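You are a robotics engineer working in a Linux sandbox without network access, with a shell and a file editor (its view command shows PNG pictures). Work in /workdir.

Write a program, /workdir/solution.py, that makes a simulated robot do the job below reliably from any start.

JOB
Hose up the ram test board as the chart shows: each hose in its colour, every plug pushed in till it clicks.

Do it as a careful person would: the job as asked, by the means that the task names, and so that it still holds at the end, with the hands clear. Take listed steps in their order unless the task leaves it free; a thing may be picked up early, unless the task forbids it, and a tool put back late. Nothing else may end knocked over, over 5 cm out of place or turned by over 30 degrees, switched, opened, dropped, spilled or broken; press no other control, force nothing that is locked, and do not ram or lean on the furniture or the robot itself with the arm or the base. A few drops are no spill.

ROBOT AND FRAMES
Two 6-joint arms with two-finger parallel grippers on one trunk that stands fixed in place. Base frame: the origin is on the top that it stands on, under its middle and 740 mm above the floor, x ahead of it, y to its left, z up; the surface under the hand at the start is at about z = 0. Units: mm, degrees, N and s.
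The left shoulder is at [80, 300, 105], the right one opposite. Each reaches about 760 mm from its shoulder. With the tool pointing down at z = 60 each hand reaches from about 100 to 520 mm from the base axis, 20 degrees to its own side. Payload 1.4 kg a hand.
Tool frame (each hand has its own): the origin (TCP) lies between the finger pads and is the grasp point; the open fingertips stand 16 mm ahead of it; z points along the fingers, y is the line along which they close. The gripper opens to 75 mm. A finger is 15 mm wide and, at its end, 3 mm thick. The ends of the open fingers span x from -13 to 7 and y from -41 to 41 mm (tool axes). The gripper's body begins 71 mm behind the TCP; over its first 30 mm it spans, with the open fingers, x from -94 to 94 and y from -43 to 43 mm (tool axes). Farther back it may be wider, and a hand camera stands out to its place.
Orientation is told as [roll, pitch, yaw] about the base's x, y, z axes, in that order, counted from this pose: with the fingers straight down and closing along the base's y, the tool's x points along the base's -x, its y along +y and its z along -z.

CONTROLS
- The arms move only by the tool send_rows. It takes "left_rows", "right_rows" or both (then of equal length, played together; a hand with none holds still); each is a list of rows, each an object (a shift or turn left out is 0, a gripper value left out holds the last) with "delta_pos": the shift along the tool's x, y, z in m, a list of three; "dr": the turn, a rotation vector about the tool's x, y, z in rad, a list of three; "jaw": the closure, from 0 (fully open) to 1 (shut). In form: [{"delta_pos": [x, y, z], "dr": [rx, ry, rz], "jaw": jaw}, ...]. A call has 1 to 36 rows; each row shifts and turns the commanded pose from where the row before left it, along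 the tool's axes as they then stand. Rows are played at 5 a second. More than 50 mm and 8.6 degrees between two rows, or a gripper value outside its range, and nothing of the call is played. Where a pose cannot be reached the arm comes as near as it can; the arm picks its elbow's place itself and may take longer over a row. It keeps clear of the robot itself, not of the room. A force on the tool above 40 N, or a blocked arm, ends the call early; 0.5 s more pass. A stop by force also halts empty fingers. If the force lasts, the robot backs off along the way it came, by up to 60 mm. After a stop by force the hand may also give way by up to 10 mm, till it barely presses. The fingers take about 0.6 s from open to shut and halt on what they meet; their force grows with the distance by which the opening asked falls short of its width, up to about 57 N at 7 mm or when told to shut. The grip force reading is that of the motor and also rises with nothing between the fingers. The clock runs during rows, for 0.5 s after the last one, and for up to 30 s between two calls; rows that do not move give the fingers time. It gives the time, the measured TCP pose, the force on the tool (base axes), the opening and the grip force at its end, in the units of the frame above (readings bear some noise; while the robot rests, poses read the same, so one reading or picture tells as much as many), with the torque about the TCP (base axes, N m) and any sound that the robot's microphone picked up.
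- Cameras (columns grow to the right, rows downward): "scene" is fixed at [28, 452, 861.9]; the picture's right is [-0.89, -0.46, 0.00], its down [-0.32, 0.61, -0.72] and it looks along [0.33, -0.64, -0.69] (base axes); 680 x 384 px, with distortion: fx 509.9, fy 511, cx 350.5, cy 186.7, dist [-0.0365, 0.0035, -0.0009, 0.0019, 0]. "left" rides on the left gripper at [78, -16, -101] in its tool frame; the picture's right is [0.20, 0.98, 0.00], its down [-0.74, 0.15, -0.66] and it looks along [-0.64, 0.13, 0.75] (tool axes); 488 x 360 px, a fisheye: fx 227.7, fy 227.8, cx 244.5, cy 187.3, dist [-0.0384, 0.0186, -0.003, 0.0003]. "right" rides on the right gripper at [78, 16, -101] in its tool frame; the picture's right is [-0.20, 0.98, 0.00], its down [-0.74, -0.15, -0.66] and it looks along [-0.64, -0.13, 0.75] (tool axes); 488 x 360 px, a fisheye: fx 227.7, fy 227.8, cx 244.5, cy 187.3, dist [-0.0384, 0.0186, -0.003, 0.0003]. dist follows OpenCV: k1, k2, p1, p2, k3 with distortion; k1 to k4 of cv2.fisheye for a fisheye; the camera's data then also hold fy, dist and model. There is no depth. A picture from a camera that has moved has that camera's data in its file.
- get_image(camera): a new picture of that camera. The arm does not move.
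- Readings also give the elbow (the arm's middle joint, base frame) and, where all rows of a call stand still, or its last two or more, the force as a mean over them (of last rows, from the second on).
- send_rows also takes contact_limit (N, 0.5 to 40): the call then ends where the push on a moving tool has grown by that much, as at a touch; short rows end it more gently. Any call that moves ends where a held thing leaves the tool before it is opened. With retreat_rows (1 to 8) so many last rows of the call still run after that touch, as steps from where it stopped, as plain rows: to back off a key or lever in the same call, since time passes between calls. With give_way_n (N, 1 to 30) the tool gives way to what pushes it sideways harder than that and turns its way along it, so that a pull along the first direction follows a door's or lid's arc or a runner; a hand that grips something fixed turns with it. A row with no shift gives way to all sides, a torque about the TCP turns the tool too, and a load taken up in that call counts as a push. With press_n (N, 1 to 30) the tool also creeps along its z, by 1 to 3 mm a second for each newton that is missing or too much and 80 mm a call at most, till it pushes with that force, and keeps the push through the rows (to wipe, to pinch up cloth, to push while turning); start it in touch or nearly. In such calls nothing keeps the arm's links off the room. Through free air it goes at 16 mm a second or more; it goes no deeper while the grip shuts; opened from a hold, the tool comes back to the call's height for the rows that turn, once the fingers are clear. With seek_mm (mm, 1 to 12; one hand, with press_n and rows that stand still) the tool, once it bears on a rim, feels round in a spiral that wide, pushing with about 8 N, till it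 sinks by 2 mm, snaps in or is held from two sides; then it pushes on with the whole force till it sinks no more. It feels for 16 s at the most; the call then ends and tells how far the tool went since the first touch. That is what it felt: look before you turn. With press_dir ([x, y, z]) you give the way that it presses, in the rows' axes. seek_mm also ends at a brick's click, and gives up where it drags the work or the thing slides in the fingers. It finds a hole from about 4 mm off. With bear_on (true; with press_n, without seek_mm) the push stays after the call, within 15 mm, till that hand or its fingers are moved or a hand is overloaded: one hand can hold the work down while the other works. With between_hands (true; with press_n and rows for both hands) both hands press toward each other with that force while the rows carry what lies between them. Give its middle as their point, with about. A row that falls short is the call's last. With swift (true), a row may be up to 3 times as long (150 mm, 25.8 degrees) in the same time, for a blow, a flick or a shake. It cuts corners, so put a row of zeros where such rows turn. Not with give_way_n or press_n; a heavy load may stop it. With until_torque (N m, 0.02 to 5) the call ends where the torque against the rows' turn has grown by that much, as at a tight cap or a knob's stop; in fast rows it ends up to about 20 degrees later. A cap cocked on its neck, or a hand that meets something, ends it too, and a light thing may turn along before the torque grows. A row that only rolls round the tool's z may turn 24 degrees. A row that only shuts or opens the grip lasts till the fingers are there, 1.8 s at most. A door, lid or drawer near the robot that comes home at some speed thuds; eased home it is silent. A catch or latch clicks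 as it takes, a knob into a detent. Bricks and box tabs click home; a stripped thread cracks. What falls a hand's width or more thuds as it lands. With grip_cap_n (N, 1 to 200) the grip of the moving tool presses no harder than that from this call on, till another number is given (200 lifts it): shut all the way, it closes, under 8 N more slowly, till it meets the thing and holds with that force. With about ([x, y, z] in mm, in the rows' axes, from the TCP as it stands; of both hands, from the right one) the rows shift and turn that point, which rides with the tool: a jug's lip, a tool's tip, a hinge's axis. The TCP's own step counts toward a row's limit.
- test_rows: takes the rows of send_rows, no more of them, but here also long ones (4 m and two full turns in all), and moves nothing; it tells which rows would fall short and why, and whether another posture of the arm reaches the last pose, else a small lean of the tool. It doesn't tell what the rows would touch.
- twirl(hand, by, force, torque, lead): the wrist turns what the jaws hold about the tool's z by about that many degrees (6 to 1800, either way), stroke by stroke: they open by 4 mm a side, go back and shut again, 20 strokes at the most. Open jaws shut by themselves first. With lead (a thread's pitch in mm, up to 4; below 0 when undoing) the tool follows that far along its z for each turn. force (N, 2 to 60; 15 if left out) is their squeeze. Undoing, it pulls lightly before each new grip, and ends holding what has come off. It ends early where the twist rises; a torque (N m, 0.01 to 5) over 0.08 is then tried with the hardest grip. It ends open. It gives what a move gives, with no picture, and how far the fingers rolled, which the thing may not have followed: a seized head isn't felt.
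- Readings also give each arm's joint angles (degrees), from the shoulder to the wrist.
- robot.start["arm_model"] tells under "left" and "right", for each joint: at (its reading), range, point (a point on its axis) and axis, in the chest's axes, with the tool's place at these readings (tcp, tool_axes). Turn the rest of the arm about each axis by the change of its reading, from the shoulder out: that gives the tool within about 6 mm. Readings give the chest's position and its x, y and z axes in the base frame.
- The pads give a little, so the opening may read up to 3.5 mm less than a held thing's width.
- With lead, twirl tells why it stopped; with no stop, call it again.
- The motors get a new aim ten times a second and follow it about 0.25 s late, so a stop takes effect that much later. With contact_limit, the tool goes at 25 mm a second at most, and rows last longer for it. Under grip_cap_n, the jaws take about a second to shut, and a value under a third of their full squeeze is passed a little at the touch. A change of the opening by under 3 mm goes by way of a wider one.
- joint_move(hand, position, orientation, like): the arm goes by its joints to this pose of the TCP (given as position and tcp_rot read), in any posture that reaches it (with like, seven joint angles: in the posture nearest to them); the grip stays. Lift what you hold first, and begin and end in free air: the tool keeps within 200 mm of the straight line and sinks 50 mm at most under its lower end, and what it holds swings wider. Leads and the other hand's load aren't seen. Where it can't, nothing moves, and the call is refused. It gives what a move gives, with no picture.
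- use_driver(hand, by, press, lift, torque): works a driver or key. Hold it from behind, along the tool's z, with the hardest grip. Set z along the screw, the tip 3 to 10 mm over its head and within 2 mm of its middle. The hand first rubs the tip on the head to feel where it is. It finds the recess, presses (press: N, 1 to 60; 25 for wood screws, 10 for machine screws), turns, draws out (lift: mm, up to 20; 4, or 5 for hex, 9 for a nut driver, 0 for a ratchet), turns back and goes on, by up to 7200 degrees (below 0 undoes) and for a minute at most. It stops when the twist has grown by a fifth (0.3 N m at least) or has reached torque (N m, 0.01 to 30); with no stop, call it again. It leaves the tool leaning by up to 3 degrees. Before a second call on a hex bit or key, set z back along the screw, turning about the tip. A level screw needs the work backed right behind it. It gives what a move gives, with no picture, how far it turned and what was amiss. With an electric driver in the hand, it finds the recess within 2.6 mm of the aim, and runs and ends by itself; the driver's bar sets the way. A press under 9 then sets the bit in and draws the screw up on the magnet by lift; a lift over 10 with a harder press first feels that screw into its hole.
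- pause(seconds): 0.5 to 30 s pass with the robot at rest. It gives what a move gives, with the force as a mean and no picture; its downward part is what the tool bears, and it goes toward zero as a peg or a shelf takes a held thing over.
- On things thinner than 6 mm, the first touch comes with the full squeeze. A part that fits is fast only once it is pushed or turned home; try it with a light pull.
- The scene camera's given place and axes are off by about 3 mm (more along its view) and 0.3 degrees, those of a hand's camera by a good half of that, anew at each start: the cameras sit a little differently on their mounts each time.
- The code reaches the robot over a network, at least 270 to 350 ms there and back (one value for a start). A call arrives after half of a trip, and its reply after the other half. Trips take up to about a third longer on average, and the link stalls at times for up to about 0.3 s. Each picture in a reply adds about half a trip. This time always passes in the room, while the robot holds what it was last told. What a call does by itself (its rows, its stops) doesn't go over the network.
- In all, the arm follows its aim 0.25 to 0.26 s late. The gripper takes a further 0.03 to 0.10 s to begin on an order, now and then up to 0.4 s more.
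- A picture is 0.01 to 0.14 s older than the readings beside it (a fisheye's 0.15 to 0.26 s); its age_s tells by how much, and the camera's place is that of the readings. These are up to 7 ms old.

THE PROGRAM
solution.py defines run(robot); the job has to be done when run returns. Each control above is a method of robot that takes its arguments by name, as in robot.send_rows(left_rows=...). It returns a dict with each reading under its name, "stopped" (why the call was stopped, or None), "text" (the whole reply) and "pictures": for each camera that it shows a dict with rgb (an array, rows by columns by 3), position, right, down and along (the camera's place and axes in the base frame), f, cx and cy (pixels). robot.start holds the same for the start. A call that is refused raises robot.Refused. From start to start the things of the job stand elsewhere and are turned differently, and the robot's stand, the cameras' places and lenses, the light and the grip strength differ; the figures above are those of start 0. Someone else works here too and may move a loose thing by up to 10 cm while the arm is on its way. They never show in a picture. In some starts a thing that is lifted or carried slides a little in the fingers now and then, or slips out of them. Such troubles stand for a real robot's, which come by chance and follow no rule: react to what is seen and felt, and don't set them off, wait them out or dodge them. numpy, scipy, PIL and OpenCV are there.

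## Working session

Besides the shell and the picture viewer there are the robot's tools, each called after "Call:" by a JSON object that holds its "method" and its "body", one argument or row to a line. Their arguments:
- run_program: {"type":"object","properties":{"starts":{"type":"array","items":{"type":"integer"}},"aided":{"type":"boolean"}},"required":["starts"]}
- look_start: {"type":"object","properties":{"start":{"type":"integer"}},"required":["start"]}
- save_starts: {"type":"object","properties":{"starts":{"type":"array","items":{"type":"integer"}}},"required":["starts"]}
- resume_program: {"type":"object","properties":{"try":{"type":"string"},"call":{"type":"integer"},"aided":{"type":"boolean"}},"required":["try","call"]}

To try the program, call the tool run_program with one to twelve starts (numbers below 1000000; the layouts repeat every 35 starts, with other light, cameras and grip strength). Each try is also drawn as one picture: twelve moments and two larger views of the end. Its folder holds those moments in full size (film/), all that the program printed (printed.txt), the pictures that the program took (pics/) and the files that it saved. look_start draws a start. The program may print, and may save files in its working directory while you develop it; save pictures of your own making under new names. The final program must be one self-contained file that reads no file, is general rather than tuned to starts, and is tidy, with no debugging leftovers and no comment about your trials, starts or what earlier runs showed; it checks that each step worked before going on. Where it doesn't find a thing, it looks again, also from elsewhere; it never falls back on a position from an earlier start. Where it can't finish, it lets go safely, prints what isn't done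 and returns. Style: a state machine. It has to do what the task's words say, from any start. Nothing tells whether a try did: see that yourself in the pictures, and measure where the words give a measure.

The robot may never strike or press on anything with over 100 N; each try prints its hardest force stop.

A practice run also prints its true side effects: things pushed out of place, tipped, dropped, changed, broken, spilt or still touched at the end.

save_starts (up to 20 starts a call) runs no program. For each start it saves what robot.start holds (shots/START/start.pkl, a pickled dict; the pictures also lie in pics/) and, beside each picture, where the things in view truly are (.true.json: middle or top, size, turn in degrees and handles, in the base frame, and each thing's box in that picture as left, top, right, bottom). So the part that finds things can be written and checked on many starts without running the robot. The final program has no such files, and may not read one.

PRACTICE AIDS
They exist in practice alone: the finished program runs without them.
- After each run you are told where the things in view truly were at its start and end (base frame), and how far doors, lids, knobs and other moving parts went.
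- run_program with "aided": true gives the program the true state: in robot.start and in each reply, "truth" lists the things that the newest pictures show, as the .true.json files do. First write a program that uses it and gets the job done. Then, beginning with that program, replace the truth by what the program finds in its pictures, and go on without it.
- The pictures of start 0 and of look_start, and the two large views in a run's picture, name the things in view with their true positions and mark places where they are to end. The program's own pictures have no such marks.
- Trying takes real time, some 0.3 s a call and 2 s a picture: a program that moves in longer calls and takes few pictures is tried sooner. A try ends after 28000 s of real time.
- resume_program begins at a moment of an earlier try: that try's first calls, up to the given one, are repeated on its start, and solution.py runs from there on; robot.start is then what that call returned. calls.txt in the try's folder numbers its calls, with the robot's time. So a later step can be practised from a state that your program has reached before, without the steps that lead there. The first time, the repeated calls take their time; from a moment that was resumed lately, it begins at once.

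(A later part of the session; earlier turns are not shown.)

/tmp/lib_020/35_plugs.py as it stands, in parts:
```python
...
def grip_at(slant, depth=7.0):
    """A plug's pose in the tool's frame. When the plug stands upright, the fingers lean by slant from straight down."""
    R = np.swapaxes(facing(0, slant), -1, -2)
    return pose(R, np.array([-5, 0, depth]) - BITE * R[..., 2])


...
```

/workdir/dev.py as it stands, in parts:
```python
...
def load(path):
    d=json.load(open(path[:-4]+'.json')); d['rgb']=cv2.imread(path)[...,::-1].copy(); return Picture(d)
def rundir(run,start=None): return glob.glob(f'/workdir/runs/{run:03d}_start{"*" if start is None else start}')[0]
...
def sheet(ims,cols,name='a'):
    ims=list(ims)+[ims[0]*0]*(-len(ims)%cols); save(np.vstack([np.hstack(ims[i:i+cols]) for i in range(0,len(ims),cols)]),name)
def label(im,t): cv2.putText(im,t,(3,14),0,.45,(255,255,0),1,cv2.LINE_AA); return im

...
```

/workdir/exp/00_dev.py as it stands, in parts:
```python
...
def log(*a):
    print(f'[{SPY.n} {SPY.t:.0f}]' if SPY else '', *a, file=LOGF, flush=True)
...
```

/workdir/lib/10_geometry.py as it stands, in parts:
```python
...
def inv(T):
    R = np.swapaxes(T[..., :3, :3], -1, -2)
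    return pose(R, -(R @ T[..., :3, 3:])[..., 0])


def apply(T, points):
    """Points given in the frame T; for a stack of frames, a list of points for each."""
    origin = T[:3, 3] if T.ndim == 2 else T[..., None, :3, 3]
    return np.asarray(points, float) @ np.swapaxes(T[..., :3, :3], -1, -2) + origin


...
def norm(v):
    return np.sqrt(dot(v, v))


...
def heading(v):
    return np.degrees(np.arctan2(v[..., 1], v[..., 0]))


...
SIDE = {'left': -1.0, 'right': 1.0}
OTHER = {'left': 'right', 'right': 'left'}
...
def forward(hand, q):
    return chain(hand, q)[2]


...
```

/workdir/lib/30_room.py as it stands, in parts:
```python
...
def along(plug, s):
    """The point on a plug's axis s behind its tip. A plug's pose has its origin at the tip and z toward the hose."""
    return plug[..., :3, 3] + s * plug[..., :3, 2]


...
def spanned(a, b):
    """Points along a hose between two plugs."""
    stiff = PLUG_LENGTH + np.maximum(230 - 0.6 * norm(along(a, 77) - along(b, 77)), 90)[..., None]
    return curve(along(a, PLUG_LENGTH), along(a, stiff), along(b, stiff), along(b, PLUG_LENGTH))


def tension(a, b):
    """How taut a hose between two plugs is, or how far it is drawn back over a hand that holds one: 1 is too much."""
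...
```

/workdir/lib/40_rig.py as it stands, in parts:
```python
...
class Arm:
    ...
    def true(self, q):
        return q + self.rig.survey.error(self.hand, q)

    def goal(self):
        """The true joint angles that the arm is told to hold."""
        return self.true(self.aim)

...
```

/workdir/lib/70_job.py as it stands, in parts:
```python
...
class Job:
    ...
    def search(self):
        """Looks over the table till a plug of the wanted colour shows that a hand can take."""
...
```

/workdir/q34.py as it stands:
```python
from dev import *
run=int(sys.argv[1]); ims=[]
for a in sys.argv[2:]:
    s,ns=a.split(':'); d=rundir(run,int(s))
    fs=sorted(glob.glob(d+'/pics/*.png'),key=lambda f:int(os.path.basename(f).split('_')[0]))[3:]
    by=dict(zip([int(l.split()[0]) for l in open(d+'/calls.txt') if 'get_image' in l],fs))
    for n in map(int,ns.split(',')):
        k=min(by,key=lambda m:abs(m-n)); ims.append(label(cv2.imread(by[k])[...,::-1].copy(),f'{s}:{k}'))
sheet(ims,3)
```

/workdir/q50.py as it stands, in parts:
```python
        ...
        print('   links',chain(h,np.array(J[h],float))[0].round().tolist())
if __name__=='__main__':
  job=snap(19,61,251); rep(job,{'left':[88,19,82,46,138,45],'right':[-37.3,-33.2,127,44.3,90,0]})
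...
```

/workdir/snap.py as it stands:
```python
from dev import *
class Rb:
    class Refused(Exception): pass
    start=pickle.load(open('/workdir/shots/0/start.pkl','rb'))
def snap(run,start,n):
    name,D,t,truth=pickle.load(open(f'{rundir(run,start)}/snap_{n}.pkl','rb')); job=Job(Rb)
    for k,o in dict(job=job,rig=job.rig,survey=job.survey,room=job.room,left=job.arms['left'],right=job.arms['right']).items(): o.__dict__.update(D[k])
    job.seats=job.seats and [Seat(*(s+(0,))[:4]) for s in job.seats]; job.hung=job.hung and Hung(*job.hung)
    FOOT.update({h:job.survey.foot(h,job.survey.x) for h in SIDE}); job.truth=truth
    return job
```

```bash
cd /workdir; for s in 203 238; do awk '/STATE plug_first \(.blue/{f=1} f' runs/021_start$s/log.txt | cut -c1-250 | head -34; done
```

```text
[118 432] STATE plug_first ('blue', 'TAIL2', 'A2') ['left', 'right'] 
[118 432]   wait at [155.2  25.1  75.8] axis [0.1 0.3 1. ] tension 0.05 hard 9@0 left [ 62.  24. 110. -15.  79.  -6.] tcp [ 287. -184.   61.] slack 65; right [-25.  -9. 115.  53.  49. -45.] tcp [ 357. -344.  138.] slack 35; crowd 0.05 hose 0.05 cramp
[127 468]   PORT TAIL2 left hd -72 slant 61 hover [19.4  5.8 30.9] lean [-12.9  -2.9] op 13.0  truth [-2.1  1.9  5.7] z 98.0 tilt 11 | hard -18@0 left [ 63.  24. 119. -23.  79.  -6.] tcp [ 273. -166.   34.] slack 56; crowd 10.03 hose 0.54 cramp -3.41
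[128 477]    felt 9 [16.   6.4 16. ] lean [-11.6  -2.9] op 13.0 
[130 481]    push 14 [26.3  9.   3.4] lean [-10.1  -2.3] op 13.0  truth [-2.6  2.4  4.9] z 70.0 tilt 7
[132 490]    push 18 [24.   9.5  1.9] lean [-9.4 -2.1] op 13.0  truth [-1.5  2.2  6.4] z 70.0 tilt 7
[137 502]   PORT TAIL2 left hd -73 slant 61 hover [19.1  5.7 28.3] lean [-14.9  -2.3] op 13.0  truth [-2.5  1.2  5.5] z 95.0 tilt 11 | hard -20@43 left [ 63.  24. 121. -31.  79.  -5.] tcp [ 276. -174.   41.] slack 54; crowd 5.99 hose 0.43 cramp -3.29
[138 511]    felt 9 [19.8  5.  15.8] lean [-14.5  -2.4] op 13.0 
[140 516]    push 14 [28.4  8.6 13.7] lean [-14.   -1.7] op 13.0  truth [-2.7  1.4  4.9] z 80.0 tilt 10
[142 524]    push 18 [30.6  7.4 10.9] lean [-13.3  -1.8] op 13.0  truth [-2.6  0.9  4.7] z 77.0 tilt 9
[147 538]   PORT TAIL2 left hd -73 slant 61 hover [11.6  5.1 26. ] lean [-6.  -2.3] op 13.0  truth [-1.3  1.7  5.1] z 93.0 tilt 3 | hard -5@0 left [ 63.  23. 113. -12.  80.  -7.] tcp [ 274. -167.   48.] slack 62; crowd 3.74 hose 0.40 cramp -3.52
[148 546]    felt 9 [12.3  6.1 16.4] lean [-6.1 -2.3] op 13.0 
[150 551]    push 14 [24.7  8.7  2.6] lean [-4.5 -2.1] op 13.0  truth [-1.5  1.2  6.5] z 71.0 tilt 3
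[152 560]    push 18 [24.2  8.7  4.4] lean [-4.6 -2.3] op 13.0  truth [-1.9  1.6  4.7] z 71.0 tilt 4
[157 572]   PORT TAIL2 left hd -73 slant 61 hover [15.4  5.1 27.1] lean [-9.8 -2.2] op 13.0  truth [-1.6  2.   4.3] z 93.0 tilt 5 | hard -5@0 left [ 63.  23. 116. -20.  79.  -6.] tcp [ 275. -170.   47.] slack 59; crowd 3.54 hose 0.39 cramp -3.45
[159 588]    felt 14 [14.   5.1 14. ] lean [-9.2 -2.2] op 13.0 
[161 593]    push 14 [24.   9.4  5.3] lean [-8.5 -2.1] op 13.0  truth [-1.9  2.2  4.9] z 72.0 tilt 3
[163 602]    push 18 [23.7  9.   2.5] lean [-8.1 -2.1] op 13.0  truth [-2.   1.7  4.8] z 69.0 tilt 3
[168 614]   PORT TAIL2 left hd -73 slant 61 hover [19.   4.2 27.1] lean [-15.9  -2. ] op 13.0  truth [-2.2  1.5  4.7] z 93.0 tilt 8 | hard -21@43 left [ 63.  25. 121. -34.  79.  -5.] tcp [ 276. -177.   45.] slack 54; crowd 3.83 hose 0.40 cramp -3.24
[170 630]    felt 12 [18.6  2.8 15. ] lean [-15.3  -1.7] op 13.0 
[172 635]    push 14 [26.7  5.2 14.9] lean [-15.   -1.4] op 13.0  truth [-2.4  2.1  4.9] z 81.0 tilt 6
[174 644]    push 18 [28.1  5.6 15.1] lean [-15.   -1.5] op 13.0  truth [-1.9  1.2  4.6] z 81.0 tilt 6
[179 657]   PORT TAIL2 left hd -72 slant 61 hover [ 8.5  5.1 24.7] lean [-2.7 -2.5] op 13.0  truth [-1.6  1.3  5.3] z 92.0 tilt 8 | hard -3@0 left [ 63.  22. 110.  -6.  80.  -7.] tcp [ 273. -164.   51.] slack 65; crowd 2.35 hose 0.39 cramp -3.54
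[181 674]    felt 12 [ 8.5  6.  14.3] lean [-2.6 -2.3] op 13.0 
[183 679]    push 14 [20.4  8.5  3.5] lean [-1.5 -2.1] op 13.0  truth [-1.5  1.3  5.5] z 71.0 tilt 9
[185 687]    push 18 [20.2  8.5  3.1] lean [-1.1 -2.1] op 13.0  truth [-0.7  0.1  5. ] z 70.0 tilt 10
[187 692]   SETBACK plug_first the plug does not go into TAIL2 line [1739, 1710] ['push_in']
[187 692] STATE let_go ('blue', 'TAIL2', 'A2') ['left', 'right'] 
[191 709] PLAN ['TAIL2', 'TAIL1', 'NOSE1', 'OUT'] ['left TAIL2 hd -115 c 1.4', 'right P hd 10 c 2.5', 'left A2 hd -65 c 1.4']
[191 709] STATE hand_over ('blue', 'TAIL2', 'A2') ['right'] 
[194 734]   inspect left [298.8  66.8 135.3] hd 0
[198 746]   found [264.2  46.3 213. ] off [-34.5 -20.6  77.7] hd 114 tilt 26 scores [0.89, 0.8] truth blue  [-10.2   1.7   3. ] tilt 28 yaw -135.0
[198 746]   held [159.7  18.5 328.8] x_z -0.24 rise 54 drift [-38.7 -16.4  79.8]
[198 746]   approach cost 0.2 clear 10 bulge 8 slant 58 tight 0.00
[119 438] STATE plug_first ('blue', 'TAIL2', 'A2') ['left', 'right'] 
[119 438]   wait at [124.3  60.  104.2] axis [-0.1  0.1  1. ] tension 0.00 hard 9@0 left [ 62.  25. 110. -15.  79.  -6.] tcp [ 287. -185.   61.] slack 65; right [-17.  -3. 103.  65.  45. -65.] tcp [ 378. -305.  167.] slack 23; crowd 0.03 hose 0.00 cr
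[128 470]   PORT TAIL2 left hd -72 slant 61 hover [16.9  7.8 31.2] lean [-11.9  -2.9] op 13.2  truth [-1.1  1.9  5.3] z 98.0 tilt 11 | hard -14@0 left [ 63.  24. 118. -22.  80.  -6.] tcp [ 272. -169.   38.] slack 57; crowd 8.14 hose 0.38 cramp -3.43
[129 478]    felt 9 [17.6  8.3 21.6] lean [-11.8  -3. ] op 13.2 
[131 483]    push 14 [26.2 10.1  1.6] lean [-9.3 -1.2] op 13.2  truth [-1.5  1.3  4.6] z 68.0 tilt 7
[133 491]    push 18 [25.6  9.6  0.4] lean [-8.8 -1.5] op 13.2  truth [-1.   1.9  3.9] z 66.0 tilt 7
[138 504]   PORT TAIL2 left hd -72 slant 61 hover [17.2  4.4 29. ] lean [-14.3  -2. ] op 13.2  truth [-1.5  2.3  4.6] z 95.0 tilt 12 | hard -14@43 left [ 63.  24. 119. -29.  79.  -5.] tcp [ 275. -176.   47.] slack 56; crowd 3.29 hose 0.25 cramp -3.32
[139 512]    felt 9 [19.3  7.5 21.2] lean [-14.5  -2.4] op 13.2 
[141 517]    push 14 [28.5  8.  10.5] lean [-13.   -1.4] op 13.2  truth [-0.8  2.   5.1] z 77.0 tilt 10
[143 526]    push 18 [27.7  8.8 11.8] lean [-13.   -1.5] op 13.2  truth [-1.   1.6  3.7] z 77.0 tilt 10
[148 539]   PORT TAIL2 left hd -72 slant 61 hover [11.3  6.6 26.8] lean [-5.7 -2.4] op 13.2  truth [-1.3  2.   4.3] z 93.0 tilt 4 | hard -4@0 left [ 63.  23. 112. -11.  80.  -6.] tcp [ 273. -170.   49.] slack 63; crowd 2.93 hose 0.24 cramp -3.52
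[149 547]    felt 9 [12.7  8.3 19.2] lean [-6.2 -2.8] op 13.2 
[151 552]    push 14 [24.1 12.5  3.3] lean [-4.2 -1.8] op 13.2  truth [-1.1  2.   4.8] z 70.0 tilt 3
[153 560]    push 18 [23.2 12.6  2.8] lean [-4.1 -2.2] op 13.2  truth [-0.5  1.1  5.3] z 70.0 tilt 3
[158 573]   PORT TAIL2 left hd -72 slant 61 hover [13.8  6.2 26.7] lean [-8.9 -2.2] op 13.2  truth [-1.6  2.1  4.5] z 93.0 tilt 6 | hard -3@0 left [ 63.  23. 115. -19.  80.  -6.] tcp [ 274. -174.   50.] slack 60; crowd 2.33 hose 0.21 cramp -3.46
[160 589]    felt 14 [15.7  7.4 19.5] lean [-9.4 -2.4] op 13.2 
[162 594]    push 14 [26.2 10.3  3.6] lean [-7.9 -1.4] op 13.2  truth [-0.9  0.8  4.7] z 70.0 tilt 4
[164 602]    push 18 [24.9 10.7  3.2] lean [-7.7 -1.6] op 13.2  truth [-0.6  0.8  4. ] z 69.0 tilt 4
[169 615]   PORT TAIL2 left hd -73 slant 61 hover [19.   4.5 27.6] lean [-15.6  -2. ] op 13.2  truth [-1.9  1.9  5.2] z 94.0 tilt 11 | hard -18@43 left [ 63.  25. 120. -33.  79.  -5.] tcp [ 277. -179.   48.] slack 55; crowd 2.83 hose 0.22 cramp -3.26
[171 631]    felt 12 [20.4  7.3 18.6] lean [-15.8  -2.2] op 13.2 
[173 636]    push 14 [28.3  8.5 14.2] lean [-14.6  -1.2] op 13.2  truth [-1.   1.7  4.5] z 80.0 tilt 10
[175 644]    push 18 [28.7  8.  14.1] lean [-14.7  -1. ] op 13.2  truth [-1.3  2.1  4.6] z 80.0 tilt 10
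[180 658]   PORT TAIL2 left hd -72 slant 61 hover [ 8.5  6.3 25.5] lean [-2.5 -2.5] op 13.2  truth [-0.9  1.7  3.6] z 91.0 tilt 5 | hard -2@0 left [ 64.  23. 109.  -5.  81.  -7.] tcp [ 272. -167.   52.] slack 66; crowd 1.81 hose 0.23 cramp -3.54
[182 674]    felt 12 [ 8.7  8.9 17.8] lean [-2.8 -2.8] op 13.2 
[184 679]    push 14 [20.2 15.2  3.1] lean [-1.5 -2.4] op 13.2  truth [-0.3  2.3  5.9] z 71.0 tilt 5
[186 688]    push 18 [19.2 14.3  2.5] lean [-0.9 -2.5] op 13.2  truth [-1.1  1.6  4.5] z 69.0 tilt 6
[188 692]   SETBACK plug_first the plug does not go into TAIL2 line [1739, 1710] ['push_in']
[188 692] STATE let_go ('blue', 'TAIL2', 'A2') ['left', 'right'] 
[191 704] PLAN ['TAIL2', 'TAIL1', 'NOSE1', 'OUT'] ['left TAIL2 hd -115 c 1.4', 'right P hd 10 c 2.5', 'left A2 hd -65 c 1.4']
[191 704] STATE hand_over ('blue', 'TAIL2', 'A2') ['right'] 
[194 728]   inspect left [280.8  83.  144.4] hd 0
[198 740]   found [209.3  63.9 201.5] off [-71.4 -19.1  57.1] hd 107 tilt 23 scores [0.45, 0.82] truth blue  [-26.3   4.1  13.5] tilt 23 yaw -132.0
[198 740]   held [139.4  46.6 334. ] x_z -0.12 rise 56 drift [-73.   -5.9  57.3]
[198 740]   approach cost 0.3 clear 16 bulge 24 slant 58 tight 0.00
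```

```bash
cd /workdir; python3 q34.py 21 203:123,127,131,137 238:124,128; ls runs/021_start203/film; sed -n 119,128p runs/021_start203/calls.txt | cut -c1-200; grep -B12 "STATE plug_first ('blue" runs/021_start203/log.txt | cut -c1-220
```

```text
00_0s.png
01_28s.png
02_62s.png
03_90s.png
04_125s.png
05_166s.png
06_229s.png
07_289s.png
08_364s.png
09_454s.png
10_614s.png
11_762s.png
119 441.4 s send_rows
120 446.0 s send_rows
121 454.1 s send_rows
122 457.5 s send_rows
123 457.8 s get_image
124 461.6 s send_rows
125 464.8 s send_rows
126 468.0 s send_rows
127 468.4 s get_image
128 476.6 s send_rows
[97 353]   found [189.1 111.7   8.8] off [1.4 0.7 1.3] hd -1 tilt 88 scores [0.99, 0.98] truth blue  [ 0.9 -1.7 -0.8] tilt 91 yaw -91.0
[99 359]   exact [-0.4  0.   1. ] 2.2 [0.97, 0.97, 0.99, 0.99]
[99 359]   exact [-0.3  0.1  0. ] 0.2 [1.0]
[104 376]   take left op 13.0 hd -2 slant 61 at [-6.5  0.  10.3] tipz -0.5 crowd 0.01
[106 386] STATE hand_over ('blue', 'TAIL2', 'A2') ['left'] 
[108 399]   inspect right [110.2  46.   82.1] hd 0
[112 413]   found [79.9 77.2 88.7] off [-30.3  31.2   6.5] hd -11 tilt 5 scores [0.8, 0.84] truth blue  [-0.9 -3.2  0.3] tilt 5 yaw 34.0
[112 413]   held [242.6 114.1 304. ] x_z -0.19 rise 29 drift [ 12.3 -43.8   6.9]
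[112 413]   approach cost 1.8 clear 5 bulge 3 slant 58 tight 0.00
[114 419]   exact [ 0.4 -0.  -0.1] 3.1 [0.76, 0.82, 0.82, 0.82]
[118 432]   take right op 14.2 hd -250 slant 58 at [-4.   0.   6.3] tipz 82.1 crowd 0.66
[118 432]   twist 38 holder at [242.7 114.  303.3] rise 29 hd -171
[118 432] STATE plug_first ('blue', 'TAIL2', 'A2') ['left', 'right'] 
```

View /workdir/view/a.png

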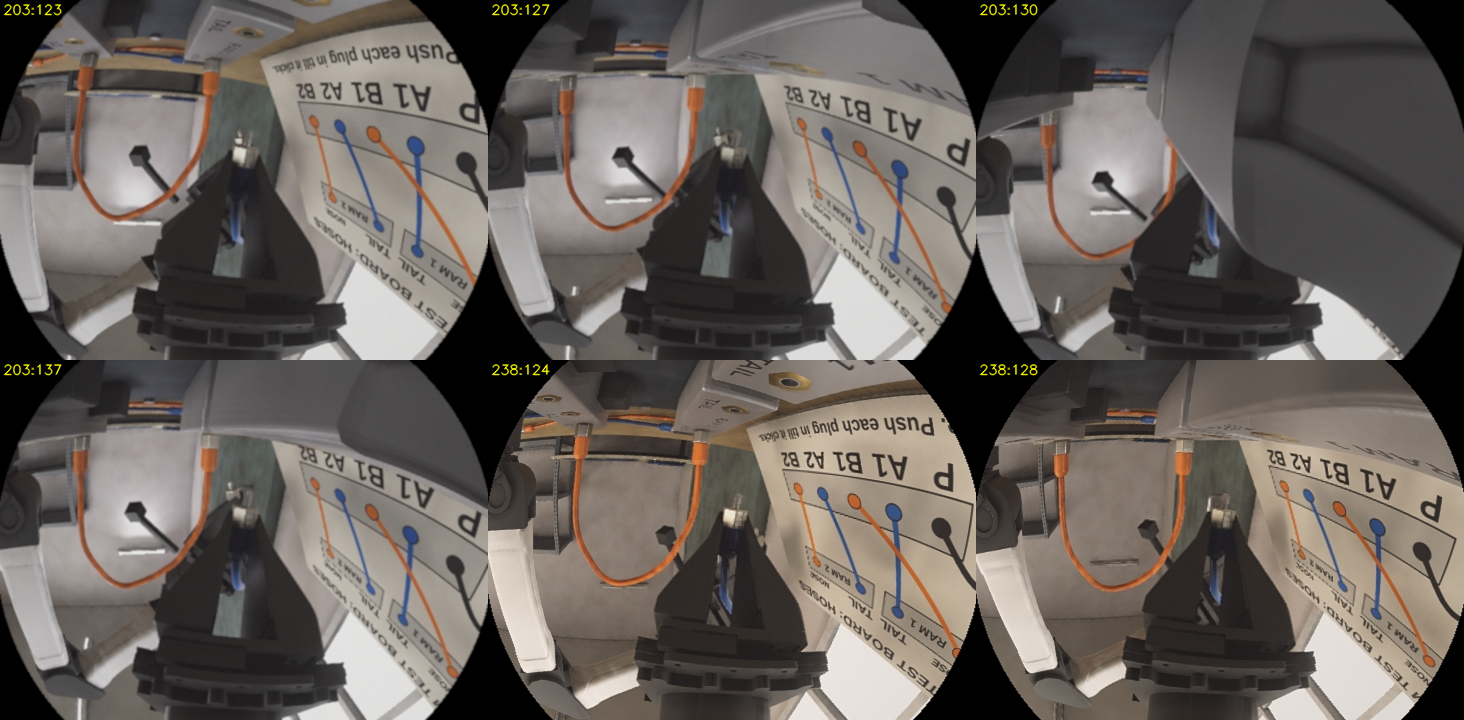

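View /workdir/runs/021_start203/film/10_614s.png

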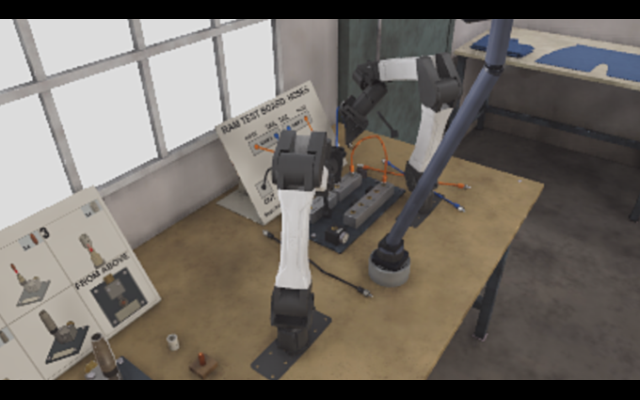

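```bash
cd /workdir; cat > q60.py <<'E'
from dev import *
ims=[]
for s in (203,238):
    for f in sorted(glob.glob(f'runs/021_start{s}/film/*.png'))[9:11]:
        im=cv2.imread(f)[...,::-1]; ims.append(label(cv2.resize(im[30:260,230:480],None,fx=3,fy=3,interpolation=cv2.INTER_CUBIC).copy(),f[-20:]))
sheet(ims,2)
E
python3 q60.py; python3 - <<'E'
import pickle,numpy as np
np.set_printoptions(precision=1,suppress=True,linewidth=200)
D=pickle.load(open('/workdir/runs/021_start203/dq.pkl','rb'))
for i,(h,q,a,F,M) in enumerate(D):
    if 84<i<106: print(i,h,q,q-a,F)
E
```

```text
85 left [ 47.3  -6.2  64.4  59.4  75.1 -48.9] [-0.2 -0.3  0.7  0.5  0.6  0. ] [-1.3, 0.8, -2.0]
86 right [ 28.3  -0.6  91.1  47.5  52.  -29. ] [-0.2  0.2  0.3  0.  -0.2 -0.3] [-1.8, -0.9, -2.7]
87 left [62.2 16.1 96.3  3.2 80.3 -4.3] [-0.4 -0.6 -0.7 -0.9  0.6 -0.3] [0.9, -0.5, 0.2]
88 right [-24.4  -9.5 115.8  51.3  50.  -43.7] [ 0.5  0.6  0.2  0.6 -0.2 -0.4] [1.3, -0.1, -0.1]
89 left [ 62.3  20.1 105.8 -14.1  80.2  -4.1] [-0.3 -0.8 -1.  -4.2  0.5 -0.1] [0.2, -0.9, 1.7]
90 left [ 62.3  21.7 107.  -17.9  80.2  -3.9] [-0.3 -0.9 -1.2 -4.9  0.5  0.1] [2.4, -1.1, 2.7]
91 left [ 62.8  21.8 112.  -26.4  80.9  -3.6] [-0.3 -1.1 -2.1 -7.2  0.8  0.1] [2.4, -3.2, 3.8]
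92 left [ 62.9  22.2 115.9 -33.6  81.4  -3.8] [-0.3 -1.2 -2.7 -9.5  1.1 -0.1] [3.6, -6.5, 4.8]
93 left [ 62.8  23.4 116.8 -34.4  81.4  -4. ] [ -0.4  -2.   -3.1 -10.7   1.   -0.3] [3.5, -6.4, 4.6]
94 left [ 62.6  26.8 113.2 -32.6  81.1  -3.7] [-0.1 -1.1 -1.9 -7.5  1.3  0.2] [1.3, -0.7, 3.5]
95 left [ 62.4  26.6 113.2 -31.7  80.7  -3.8] [-0.3 -1.3 -1.9 -6.6  0.9  0.1] [2.6, -2.8, 4.0]
96 left [ 62.2  25.1 111.7 -30.9  80.7  -3.4] [-0.2  0.7 -0.  -2.9  0.   0.4] [0.2, -0.6, -0.3]
97 left [ 61.9  21.9 112.3 -26.6  79.4  -3.2] [-0.5 -0.6 -0.9 -3.7  0.4 -0.1] [1.7, -1.9, 2.3]
98 left [ 62.7  22.1 115.7 -33.3  80.3  -2.9] [-0.2 -1.1 -1.4 -5.8  0.8 -0.1] [2.4, -3.5, 3.4]
99 left [ 62.5  22.9 118.1 -38.6  80.4  -3. ] [-0.5 -1.2 -2.4 -6.9  0.8 -0.2] [3.3, -5.1, 2.9]
100 left [ 62.8  24.6 118.6 -40.4  81.1  -3. ] [-0.2 -1.6 -3.1 -9.3  1.3 -0.2] [2.5, -6.2, 5.2]
101 left [ 62.3  26.4 115.6 -38.6  80.3  -2.5] [-0.3 -2.2 -1.4 -5.8  1.1  0.5] [-0.1, -0.4, 3.8]
102 left [ 62.5  27.  114.6 -37.5  80.3  -2.8] [-0.1 -1.6 -2.4 -4.7  1.1  0.2] [2.2, -2.9, 4.4]
103 left [ 62.4  25.4 113.  -35.6  80.4  -2.3] [-0.1  0.8 -0.2 -1.8  0.1  0.5] [0.7, -0.7, -0.2]
104 left [ 62.5  22.8 102.9  -8.7  80.7  -4.5] [-0.3 -0.1 -1.4 -3.3  0.4  0.1] [1.2, -1.3, 1.0]
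105 left [ 62.9  21.5 108.  -15.9  81.4  -4.3] [-0.3 -0.7 -1.2 -6.3  0.8  0.1] [1.9, -2.9, 3.2]
```

View /workdir/view/a.png

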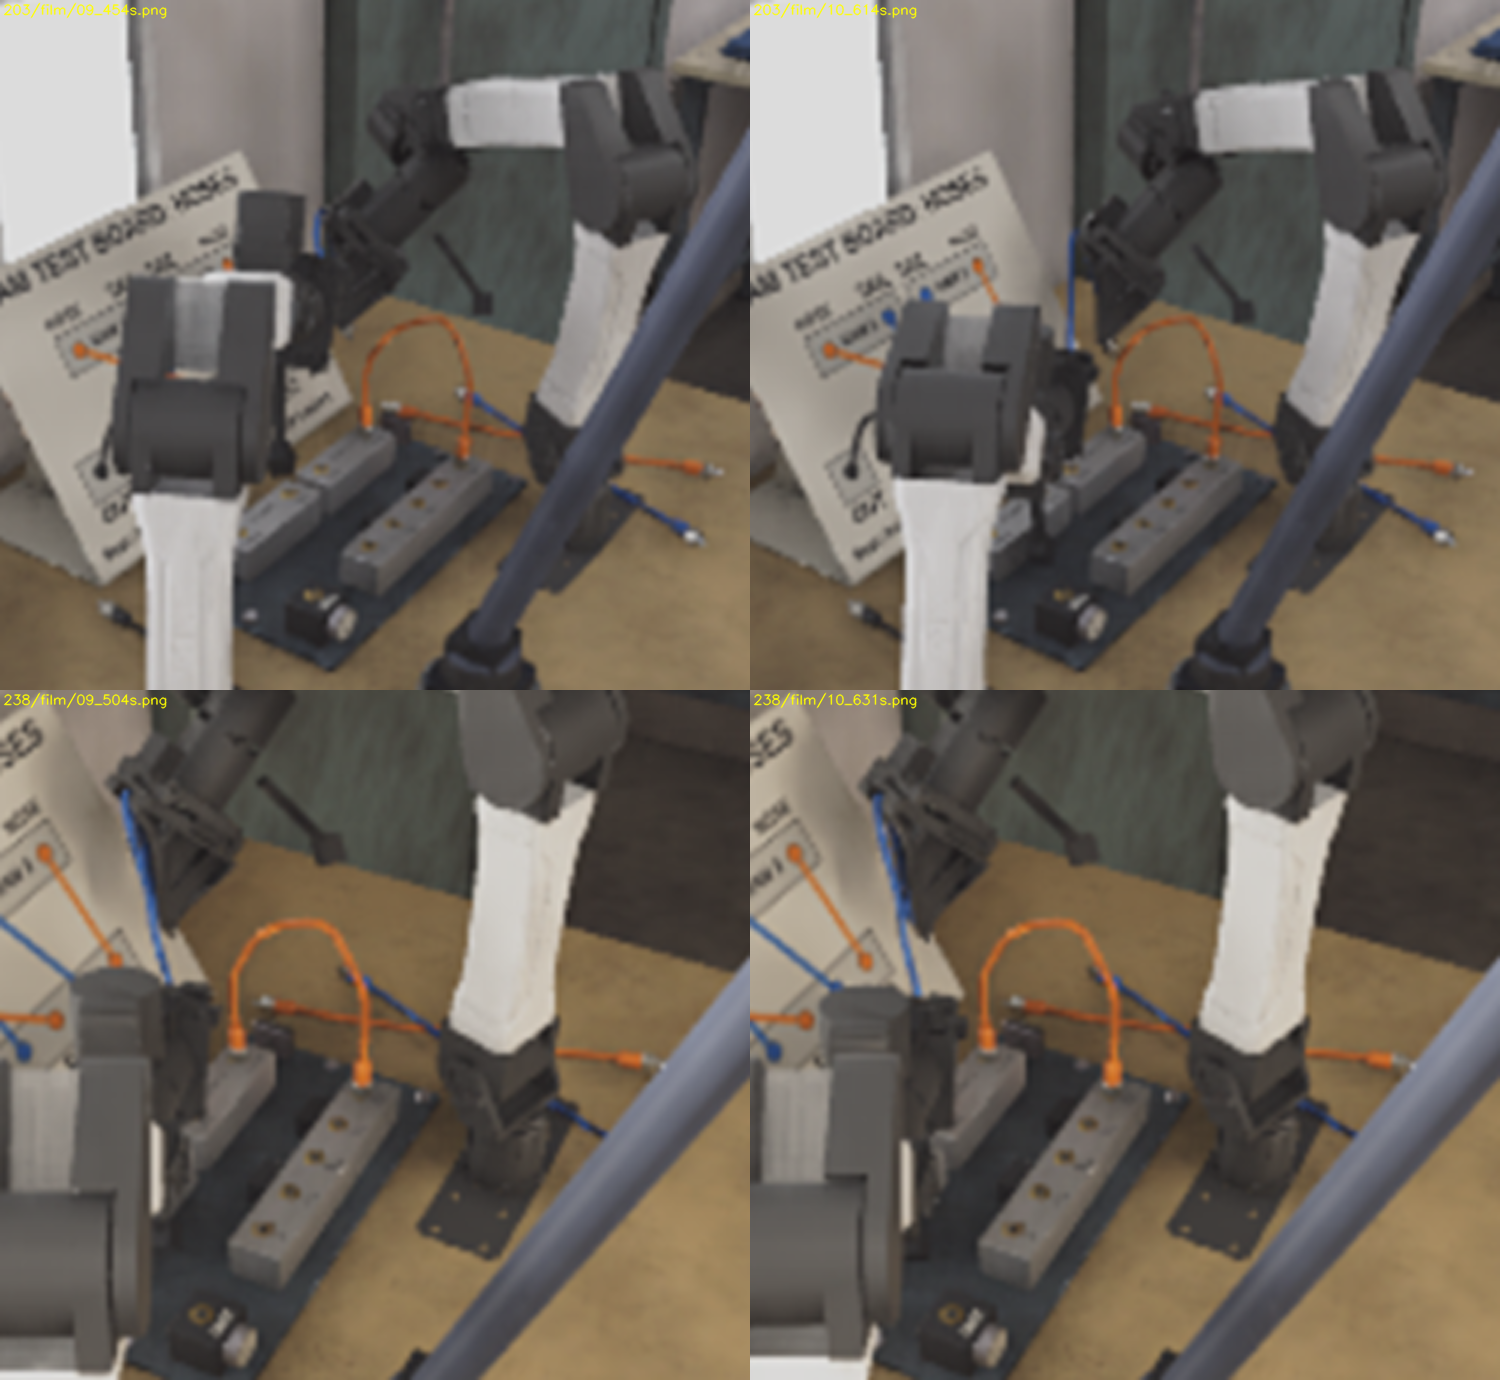

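```bash
cd /workdir; cat > q61.py <<'E'
from snap import *
def windings(run,s,n,verbose=True):
    job=snap(run,s,n); A=job.arms
    D=pickle.load(open(rundir(run,s)+'/dq.pkl','rb')); calls=[l.split() for l in open(rundir(run,s)+'/calls.txt')]
    k=min(range(len(D)),key=lambda i: norm(D[i][2]-A[D[i][0]].aim)-1e-6*i if norm(D[i][2]-A[D[i][0]].aim)<1e-6 else 99)
    way=[{h:A[h].goal() for h in SIDE}]; i=k+1
    while i+1<len(D) and D[i][0]!=D[i+1][0] and len(way)<6 and (i==k+1 or True):
        way.append({D[j][0]:A[D[j][0]].true(D[j][2]) for j in (i,i+1)}); i+=2
    for a,b in zip(way,way[1:]):
        for t in np.linspace(0,1,6):
            P={h:forward(h,a[h]+t*(b[h]-a[h]))@A[h].grip for h in SIDE}; out=''
            for h in SIDE:
                v=apply(inv(P[h]),along(P[OTHER[h]],77))-[0,0,77]; hose=apply(inv(P[h]),spanned(P[h],P[OTHER[h]]))
                out+=f'{h} at {P[h][:3,3].round()} ax {P[h][:3,2].round(1)} az {heading(v):5.0f} el {np.degrees(np.arcsin(v[2]/norm(v))):4.0f} d {norm(v):3.0f} hose {hose[3].round()} | '
            print(out,f'{tension(P["left"],P["right"]):.2f}')
        print()
if __name__=='__main__':
    windings(21,203,118); windings(21,238,119)
E
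python3 q61.py
```

```text
left at [242. 111. 309.] ax [-0.9 -0.1  0.5] az   -76 el   -4 d 222 hose [ 12. -48.  95.] | right at [77. 76. 67.] ax [0.1 0.  1. ] az   -98 el   71 d 222 hose [ -1.  -8. 158.] |  0.66
left at [235. 121. 293.] ax [-0.8 -0.2  0.5] az   -72 el  -11 d 202 hose [ 14. -38.  96.] | right at [90. 78. 71.] ax [0.1 0.  1. ] az   -79 el   75 d 202 hose [  3.   0. 161.] |  0.34
left at [227. 133. 278.] ax [-0.8 -0.2  0.6] az   -65 el  -17 d 183 hose [ 16. -28.  98.] | right at [102.  80.  76.] ax [0.2 0.  1. ] az   -45 el   77 d 183 hose [  6.   9. 163.] |  0.05
left at [218. 145. 264.] ax [-0.7 -0.3  0.6] az   -56 el  -23 d 167 hose [ 18. -18. 101.] | right at [115.  82.  81.] ax [ 0.2 -0.   1. ] az    -5 el   74 d 167 hose [  8.  17. 164.] |  0.00
left at [209. 159. 252.] ax [-0.7 -0.3  0.7] az   -43 el  -28 d 154 hose [ 21.  -8. 105.] | right at [129.  83.  86.] ax [ 0.2 -0.   1. ] az    20 el   66 d 154 hose [  9.  24. 163.] |  0.00
left at [200. 174. 241.] ax [-0.6 -0.4  0.7] az   -28 el  -29 d 146 hose [ 25.   2. 108.] | right at [142.  84.  92.] ax [ 0.3 -0.1  1. ] az    34 el   54 d 146 hose [ 10.  31. 161.] |  0.00

left at [200. 174. 241.] ax [-0.6 -0.4  0.7] az   -28 el  -29 d 146 hose [ 25.   2. 108.] | right at [142.  84.  92.] ax [ 0.3 -0.1  1. ] az    34 el   54 d 146 hose [ 10.  31. 161.] |  0.00
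left at [215. 140. 277.] ax [-0.6 -0.3  0.7] az   -28 el  -48 d 159 hose [20.  3. 92.] | right at [194.  76. 111.] ax [ 0.2 -0.   1. ] az    63 el   58 d 159 hose [  2.  36. 162.] |  0.00
left at [236. 106. 310.] ax [-0.6 -0.3  0.8] az   -27 el  -61 d 176 hose [16.  3. 77.] | right at [244.  58. 133.] ax [ 0.2 -0.   1. ] az    82 el   57 d 176 hose [ -4.  39. 160.] |  0.00
left at [261.  72. 340.] ax [-0.6 -0.2  0.8] az   -26 el  -68 d 188 hose [14.  4. 68.] | right at [288.  31. 156.] ax [0.1 0.  1. ] az    92 el   55 d 188 hose [ -7.  41. 159.] |  0.13
left at [291.  39. 365.] ax [-0.6 -0.2  0.8] az   -27 el  -71 d 193 hose [13.  4. 64.] | right at [326.  -2. 180.] ax [0.1 0.  1. ] az    94 el   55 d 193 hose [ -8.  41. 158.] |  0.21
left at [324.   9. 386.] ax [-0.6 -0.1  0.8] az   -31 el  -70 d 190 hose [14.  3. 67.] | right at [355. -41. 205.] ax [0.1 0.1 1. ] az    89 el   56 d 190 hose [ -5.  40. 159.] |  0.15

left at [324.   9. 386.] ax [-0.6 -0.1  0.8] az   -31 el  -70 d 190 hose [14.  3. 67.] | right at [355. -41. 205.] ax [0.1 0.1 1. ] az    89 el   56 d 190 hose [ -5.  40. 159.] |  0.15
left at [336. -43. 343.] ax [-0.5 -0.1  0.9] az     2 el  -68 d 183 hose [17. 12. 73.] | right at [ 381. -106.  185.] ax [0.1 0.1 1. ] az    94 el   49 d 183 hose [ -9.  42. 158.] |  0.05
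left at [338. -91. 294.] ax [-0.4 -0.1  0.9] az    21 el  -58 d 172 hose [22. 20. 84.] | right at [ 393. -171.  165.] ax [0.2 0.1 1. ] az    94 el   40 d 172 hose [-11.  44. 155.] |  0.05
left at [ 331. -133.  241.] ax [-0.3 -0.1  1. ] az    25 el  -43 d 163 hose [29. 24. 99.] | right at [ 391. -233.  146.] ax [0.2 0.1 1. ] az    93 el   28 d 163 hose [-10.  46. 150.] |  0.05
left at [ 314. -169.  185.] ax [-0.1 -0.   1. ] az    23 el  -25 d 161 hose [ 38.  24. 112.] | right at [ 378. -290.  127.] ax [0.3 0.  1. ] az    91 el   13 d 161 hose [ -8.  48. 141.] |  0.02
left at [ 290. -196.  128.] ax [ 0. -0.  1.] az    16 el   -8 d 170 hose [ 47.  18. 122.] | right at [ 354. -339.  109.] ax [ 0.3 -0.   1. ] az    89 el   -2 d 170 hose [ -4.  50. 126.] |  0.00

left at [307. 100. 380.] ax [-0.9  0.1  0.3] az   -64 el   -1 d 227 hose [ 25. -45.  96.] | right at [155.  53. 121.] ax [ 0.1 -0.   1. ] az   -18 el   69 d 227 hose [ 15.   4. 155.] |  0.72
left at [321.  89. 385.] ax [-0.9  0.   0.4] az   -70 el   -6 d 191 hose [ 18. -33. 103.] | right at [191.  57. 159.] ax [ 0.1 -0.1  1. ] az    -6 el   68 d 191 hose [ 12.  13. 157.] |  0.17
left at [332.  76. 392.] ax [-0.9  0.   0.4] az   -73 el  -13 d 156 hose [ 16. -20. 111.] | right at [229.  52. 201.] ax [ 0.  -0.2  1. ] az     6 el   63 d 156 hose [ 12.  21. 159.] |  0.00
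left at [340.  62. 399.] ax [-0.9  0.1  0.5] az   -72 el  -21 d 125 hose [ 19.  -9. 121.] | right at [264.  39. 245.] ax [-0.  -0.3  1. ] az    16 el   52 d 125 hose [ 13.  28. 160.] |  0.00
left at [346.  47. 407.] ax [-0.9  0.1  0.5] az   -61 el  -30 d 104 hose [ 27.  -3. 129.] | right at [296.  18. 290.] ax [-0.1 -0.3  0.9] az    24 el   35 d 104 hose [ 18.  34. 160.] |  0.00
left at [349.  31. 416.] ax [-0.8  0.1  0.5] az   -42 el  -33 d  98 hose [ 36.  -2. 133.] | right at [321. -10. 336.] ax [-0.3 -0.4  0.9] az    30 el   12 d  98 hose [ 24.  36. 154.] |  0.00

left at [349.  31. 416.] ax [-0.8  0.1  0.5] az   -42 el  -33 d  98 hose [ 36.  -2. 133.] | right at [321. -10. 336.] ax [-0.3 -0.4  0.9] az    30 el   12 d  98 hose [ 24.  36. 154.] |  0.00
left at [347.  -2. 396.] ax [-0.7  0.2  0.7] az   -33 el  -57 d 115 hose [ 28.   1. 119.] | right at [361. -50. 305.] ax [-0.3 -0.2  0.9] az    45 el   34 d 115 hose [ 20.  35. 164.] |  0.00
left at [341. -36. 374.] ax [-0.6  0.2  0.8] az    -3 el  -65 d 138 hose [ 24.   7. 105.] | right at [390. -96. 277.] ax [-0.2 -0.1  1. ] az    61 el   43 d 138 hose [ 15.  35. 166.] |  0.00
left at [330. -70. 352.] ax [-0.4  0.2  0.9] az    25 el  -60 d 158 hose [24. 14. 95.] | right at [ 407. -145.  254.] ax [-0.2  0.   1. ] az    72 el   44 d 158 hose [ 10.  36. 163.] |  0.00
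left at [ 315. -103.  329.] ax [-0.2  0.2  1. ] az    36 el  -49 d 173 hose [28. 21. 91.] | right at [ 416. -193.  236.] ax [-0.1  0.1  1. ] az    77 el   40 d 173 hose [  8.  39. 158.] |  0.00
left at [ 296. -135.  306.] ax [-0.1  0.2  1. ] az    39 el  -36 d 184 hose [33. 26. 94.] | right at [ 416. -239.  224.] ax [-0.   0.1  1. ] az    79 el   32 d 184 hose [  9.  43. 150.] |  0.06

left at [ 296. -135.  306.] ax [-0.1  0.2  1. ] az    39 el  -36 d 184 hose [33. 26. 94.] | right at [ 416. -239.  224.] ax [-0.   0.1  1. ] az    79 el   32 d 184 hose [  9.  43. 150.] |  0.06
left at [ 299. -152.  272.] ax [-0.1  0.1  1. ] az    38 el  -30 d 169 hose [ 33.  26. 106.] | right at [ 412. -253.  206.] ax [0.  0.1 1. ] az    80 el   27 d 169 hose [  7.  42. 151.] |  0.00
left at [ 300. -166.  237.] ax [-0.   0.1  1. ] az    36 el  -24 d 157 hose [ 32.  25. 117.] | right at [ 406. -266.  189.] ax [0.  0.1 1. ] az    81 el   21 d 157 hose [  5.  41. 150.] |  0.00
left at [ 298. -179.  201.] ax [-0.   0.1  1. ] az    34 el  -16 d 147 hose [ 32.  24. 127.] | right at [ 399. -279.  171.] ax [0.1 0.1 1. ] az    81 el   13 d 147 hose [  4.  40. 147.] |  0.00
left at [ 295. -189.  165.] ax [-0.  0.  1.] az    32 el   -6 d 141 hose [ 32.  24. 136.] | right at [ 390. -290.  154.] ax [0.1 0.1 1. ] az    81 el    5 d 141 hose [  4.  40. 144.] |  0.00
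left at [ 290. -196.  128.] ax [ 0. -0.  1.] az    30 el    3 d 140 hose [ 32.  23. 143.] | right at [ 380. -300.  137.] ax [0.1 0.1 1. ] az    79 el   -5 d 140 hose [  4.  39. 138.] |  0.00
```

```bash
cd /workdir; cat > q62.py <<'E'
from dev import *
import re
rows=[]
for f in sorted(glob.glob('runs/01[89]_start*/log.txt')+glob.glob('runs/02[01]_start*/log.txt')):
    L=open(f).read().split('\n'); tw=None; sl={}
    for i,l in enumerate(L):
        m=re.search(r'twist (\d+)',l)
        if m: tw=int(m[1])
        m=re.search(r'take (\w+) op.*slant (-?\d+)',l)
        if m: sl[m[1]]=int(m[2])
        if 'wait at' in l and 'plug_first' in L[i-1]:
            qs=re.findall(r'(left|right) \[([^\]]*)\] tcp',l); P=[forward(h,np.array(q.split(),float))@grip_at(sl[h]) for h,q in qs]
            v=apply(inv(P[1]),along(P[0],77))-[0,0,77]
            nxt=[m for m in L[i+1:i+6] if 'PORT' in m]
            if not nxt: continue
            m=re.search(r'hover \[([^\]]*)\] lean \[([^\]]*)\]',nxt[0]); hv=np.array(m[1].split(),float); ln=np.array(m[2].split(),float)
            rows.append((f[5:17],qs[1][0],round(heading(v)),round(np.degrees(np.arcsin(v[2]/norm(v)))),round(norm(v)),sl[qs[1][0]],tw,hv[2].round(),norm(ln).round(1)))
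az=np.abs([r[2] for r in rows]); print(len(rows),np.histogram(az,[0,30,50,60,70,80,90,100,180])[0])
for r in sorted(rows,key=lambda r:-abs(r[2]))[:32]: print(*r)
print()
for r in sorted(rows,key=lambda r:-r[-1])[:12]: print(*r)
E
python3 q62.py
```

```text
216 [44 41 27 36 31 29  8  0]
019_start69/ left -97 -38 137 61 112 6.0 0.9
019_start65/ left -95 -31 132 61 40 8.0 0.3
020_start107 right 95 -11 175 61 24 6.0 1.0
020_start114 right 93 5 204 61 45 8.0 0.6
020_start122 left -93 -23 186 64 35 6.0 0.3
021_start184 right 91 6 199 61 181 6.0 0.6
019_start48/ left -90 -20 181 61 154 7.0 0.5
020_start168 left -90 -47 183 61 27 8.0 0.9
018_start75/ left -89 -16 155 61 11 7.0 0.4
019_start62/ left -89 -66 173 61 4 7.0 0.1
020_start168 left -89 -51 150 64 55 7.0 0.4
021_start205 left -88 -23 159 61 34 8.0 0.4
021_start205 right 88 -26 177 61 92 7.0 0.6
018_start72/ right 87 -8 186 61 4 7.0 1.2
018_start86/ left -87 -34 152 61 41 7.0 0.2
019_start134 right 87 -15 174 61 21 6.0 0.1
019_start48/ right 87 -12 187 61 29 8.0 0.3
019_start53/ left -87 -32 148 61 157 8.0 0.4
019_start62/ right 87 -12 171 61 13 8.0 0.3
020_start122 left -86 -18 176 61 112 7.0 0.5
020_start168 right -84 -46 166 59 25 7.0 0.7
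021_start184 right 84 3 192 64 42 6.0 0.9
019_start53/ left -83 -12 189 61 10 6.0 0.4
020_start103 right 83 -7 165 61 76 14.0 4.7
020_start107 left -83 -38 162 60 16 7.0 0.3
019_start65/ left -82 -28 164 61 0 6.0 0.3
019_start67/ left -82 -19 153 64 51 6.0 0.4
019_start98/ left -82 -25 152 61 77 6.0 0.3
020_start103 left -82 -13 165 64 10 10.0 3.1
020_start126 left -82 -2 175 61 113 6.0 0.5
018_start75/ right 81 12 157 61 35 5.0 0.7
019_start62/ left -81 -24 169 61 64 7.0 0.2

021_start203 right 79 -31 182 58 38 31.0 13.2
021_start238 right 70 -39 174 55 73 31.0 12.2
019_start112 right 69 -29 179 61 0 27.0 11.5
019_start134 right 44 -20 166 61 27 20.0 8.5
018_start77/ left 2 -13 183 61 122 8.0 5.4
020_start103 right 83 -7 165 61 76 14.0 4.7
018_start76/ right 69 -27 151 61 3 14.0 4.5
018_start70/ left 24 -53 175 64 113 7.0 3.7
020_start169 right 70 -5 175 61 58 13.0 3.7
018_start98/ right -17 -25 112 58 104 7.0 3.3
020_start103 left -82 -13 165 64 10 10.0 3.1
019_start98/ right 65 -32 182 61 0 1.0 1.8
```

```bash
cd /workdir; cat > q63.py <<'E'
from dev import *
import re
for f in sorted(glob.glob('runs/01[89]_start*/log.txt')+glob.glob('runs/02[01]_start*/log.txt')):
    L=open(f).read().split('\n'); st=None; seen=False
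    for i,l in enumerate(L):
        if 'STATE' in l: st=l.split()[3]; seen=False
        if 'PORT' in l and not seen:
            seen=True
            m=re.search(r'hover \[([^\]]*)\] lean \[([^\]]*)\]',l); hv=np.array(m[1].split(),float); ln=np.array(m[2].split(),float)
            if norm(ln)>3:
                n=0; res=''
                for k in L[i:]:
                    if 'PORT' in k: n+=1
                    if 'snap' in k: res='snap'; break
                    if 'STATE' in k: break
                print(f[5:17],st,re.sub(r' op .*','',l),n,res)
E
python3 q63.py
```

```text
018_start70/ plug_first [158 604]   PORT TAIL2 right hd -66 slant 61 hover [ 1.  -4.6  6.7] lean [-0.5  3.7] 4 snap
018_start76/ plug_first [203 785]   PORT TAIL1 left hd -73 slant 61 hover [ 4.7  3.7 14.3] lean [-4.  -2.1] 2 snap
018_start77/ plug_second [305 1238]   PORT B2 left hd -80 slant 55 hover [1.4 1.3 5.7] lean [-3.   0.1] 1 snap
018_start77/ plug_first [379 1557]   PORT B1 right hd 97 slant 55 hover [2.4 6.2 7.9] lean [-3.7 -4. ] 3 snap
018_start98/ plug_first [306 1187]   PORT OUT left hd -120 slant 64 hover [-0.4  2.9  6.8] lean [ 2.6 -2.1] 2 snap
019_start112 plug_first [321 1354]   PORT TAIL2 left hd -72 slant 61 hover [16.2  4.4 26.9] lean [-11.   -3.3] 6 
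019_start134 plug_first [383 1514]   PORT TAIL1 left hd -72 slant 62 hover [10.1  7.3 20.4] lean [-6.9 -5. ] 2 snap
020_start103 plug_first [175 682]   PORT TAIL2 left hd -69 slant 62 hover [ 6.7  3.5 13.6] lean [-4.4 -1.7] 3 snap
020_start103 plug_second [338 1346]   PORT B1 left hd -21 slant 61 hover [ 3.4 -3.6 12. ] lean [-2.3  2.2] 1 snap
020_start103 plug_first [409 1639]   PORT P right hd -23 slant 61 hover [ 2.4  3.  10.4] lean [-1.3 -2.8] 4 snap
020_start104 plug_second [411 1689]   PORT B2 left hd -76 slant 56 hover [14.2 -0.1 23.9] lean [-8.  0.] 6 
020_start104 plug_second [530 2178]   PORT B2 left hd -81 slant 55 hover [10.   0.4 18.8] lean [-5.9 -0.4] 6 
020_start147 plug_second [478 1989]   PORT B2 left hd -79 slant 55 hover [12.4  5.5 21.2] lean [-7.8 -1.2] 3 snap
020_start168 plug_second [247 1024]   PORT B1 left hd -36 slant 61 hover [ 7.8 -7.9 19.2] lean [-5.5  4.9] 3 snap
020_start169 plug_first [176 700]   PORT TAIL2 left hd -74 slant 61 hover [ 5.3  4.2 13. ] lean [-3.  -2.1] 1 snap
021_start184 plug_second [167 616]   PORT OUT right hd -3 slant 61 hover [ 1.4 -7.   8.5] lean [-0.4  4.9] 1 
021_start203 plug_first [127 468]   PORT TAIL2 left hd -72 slant 61 hover [19.4  5.8 30.9] lean [-12.9  -2.9] 6 
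021_start238 plug_first [128 470]   PORT TAIL2 left hd -72 slant 61 hover [16.9  7.8 31.2] lean [-11.9  -2.9] 6 
```

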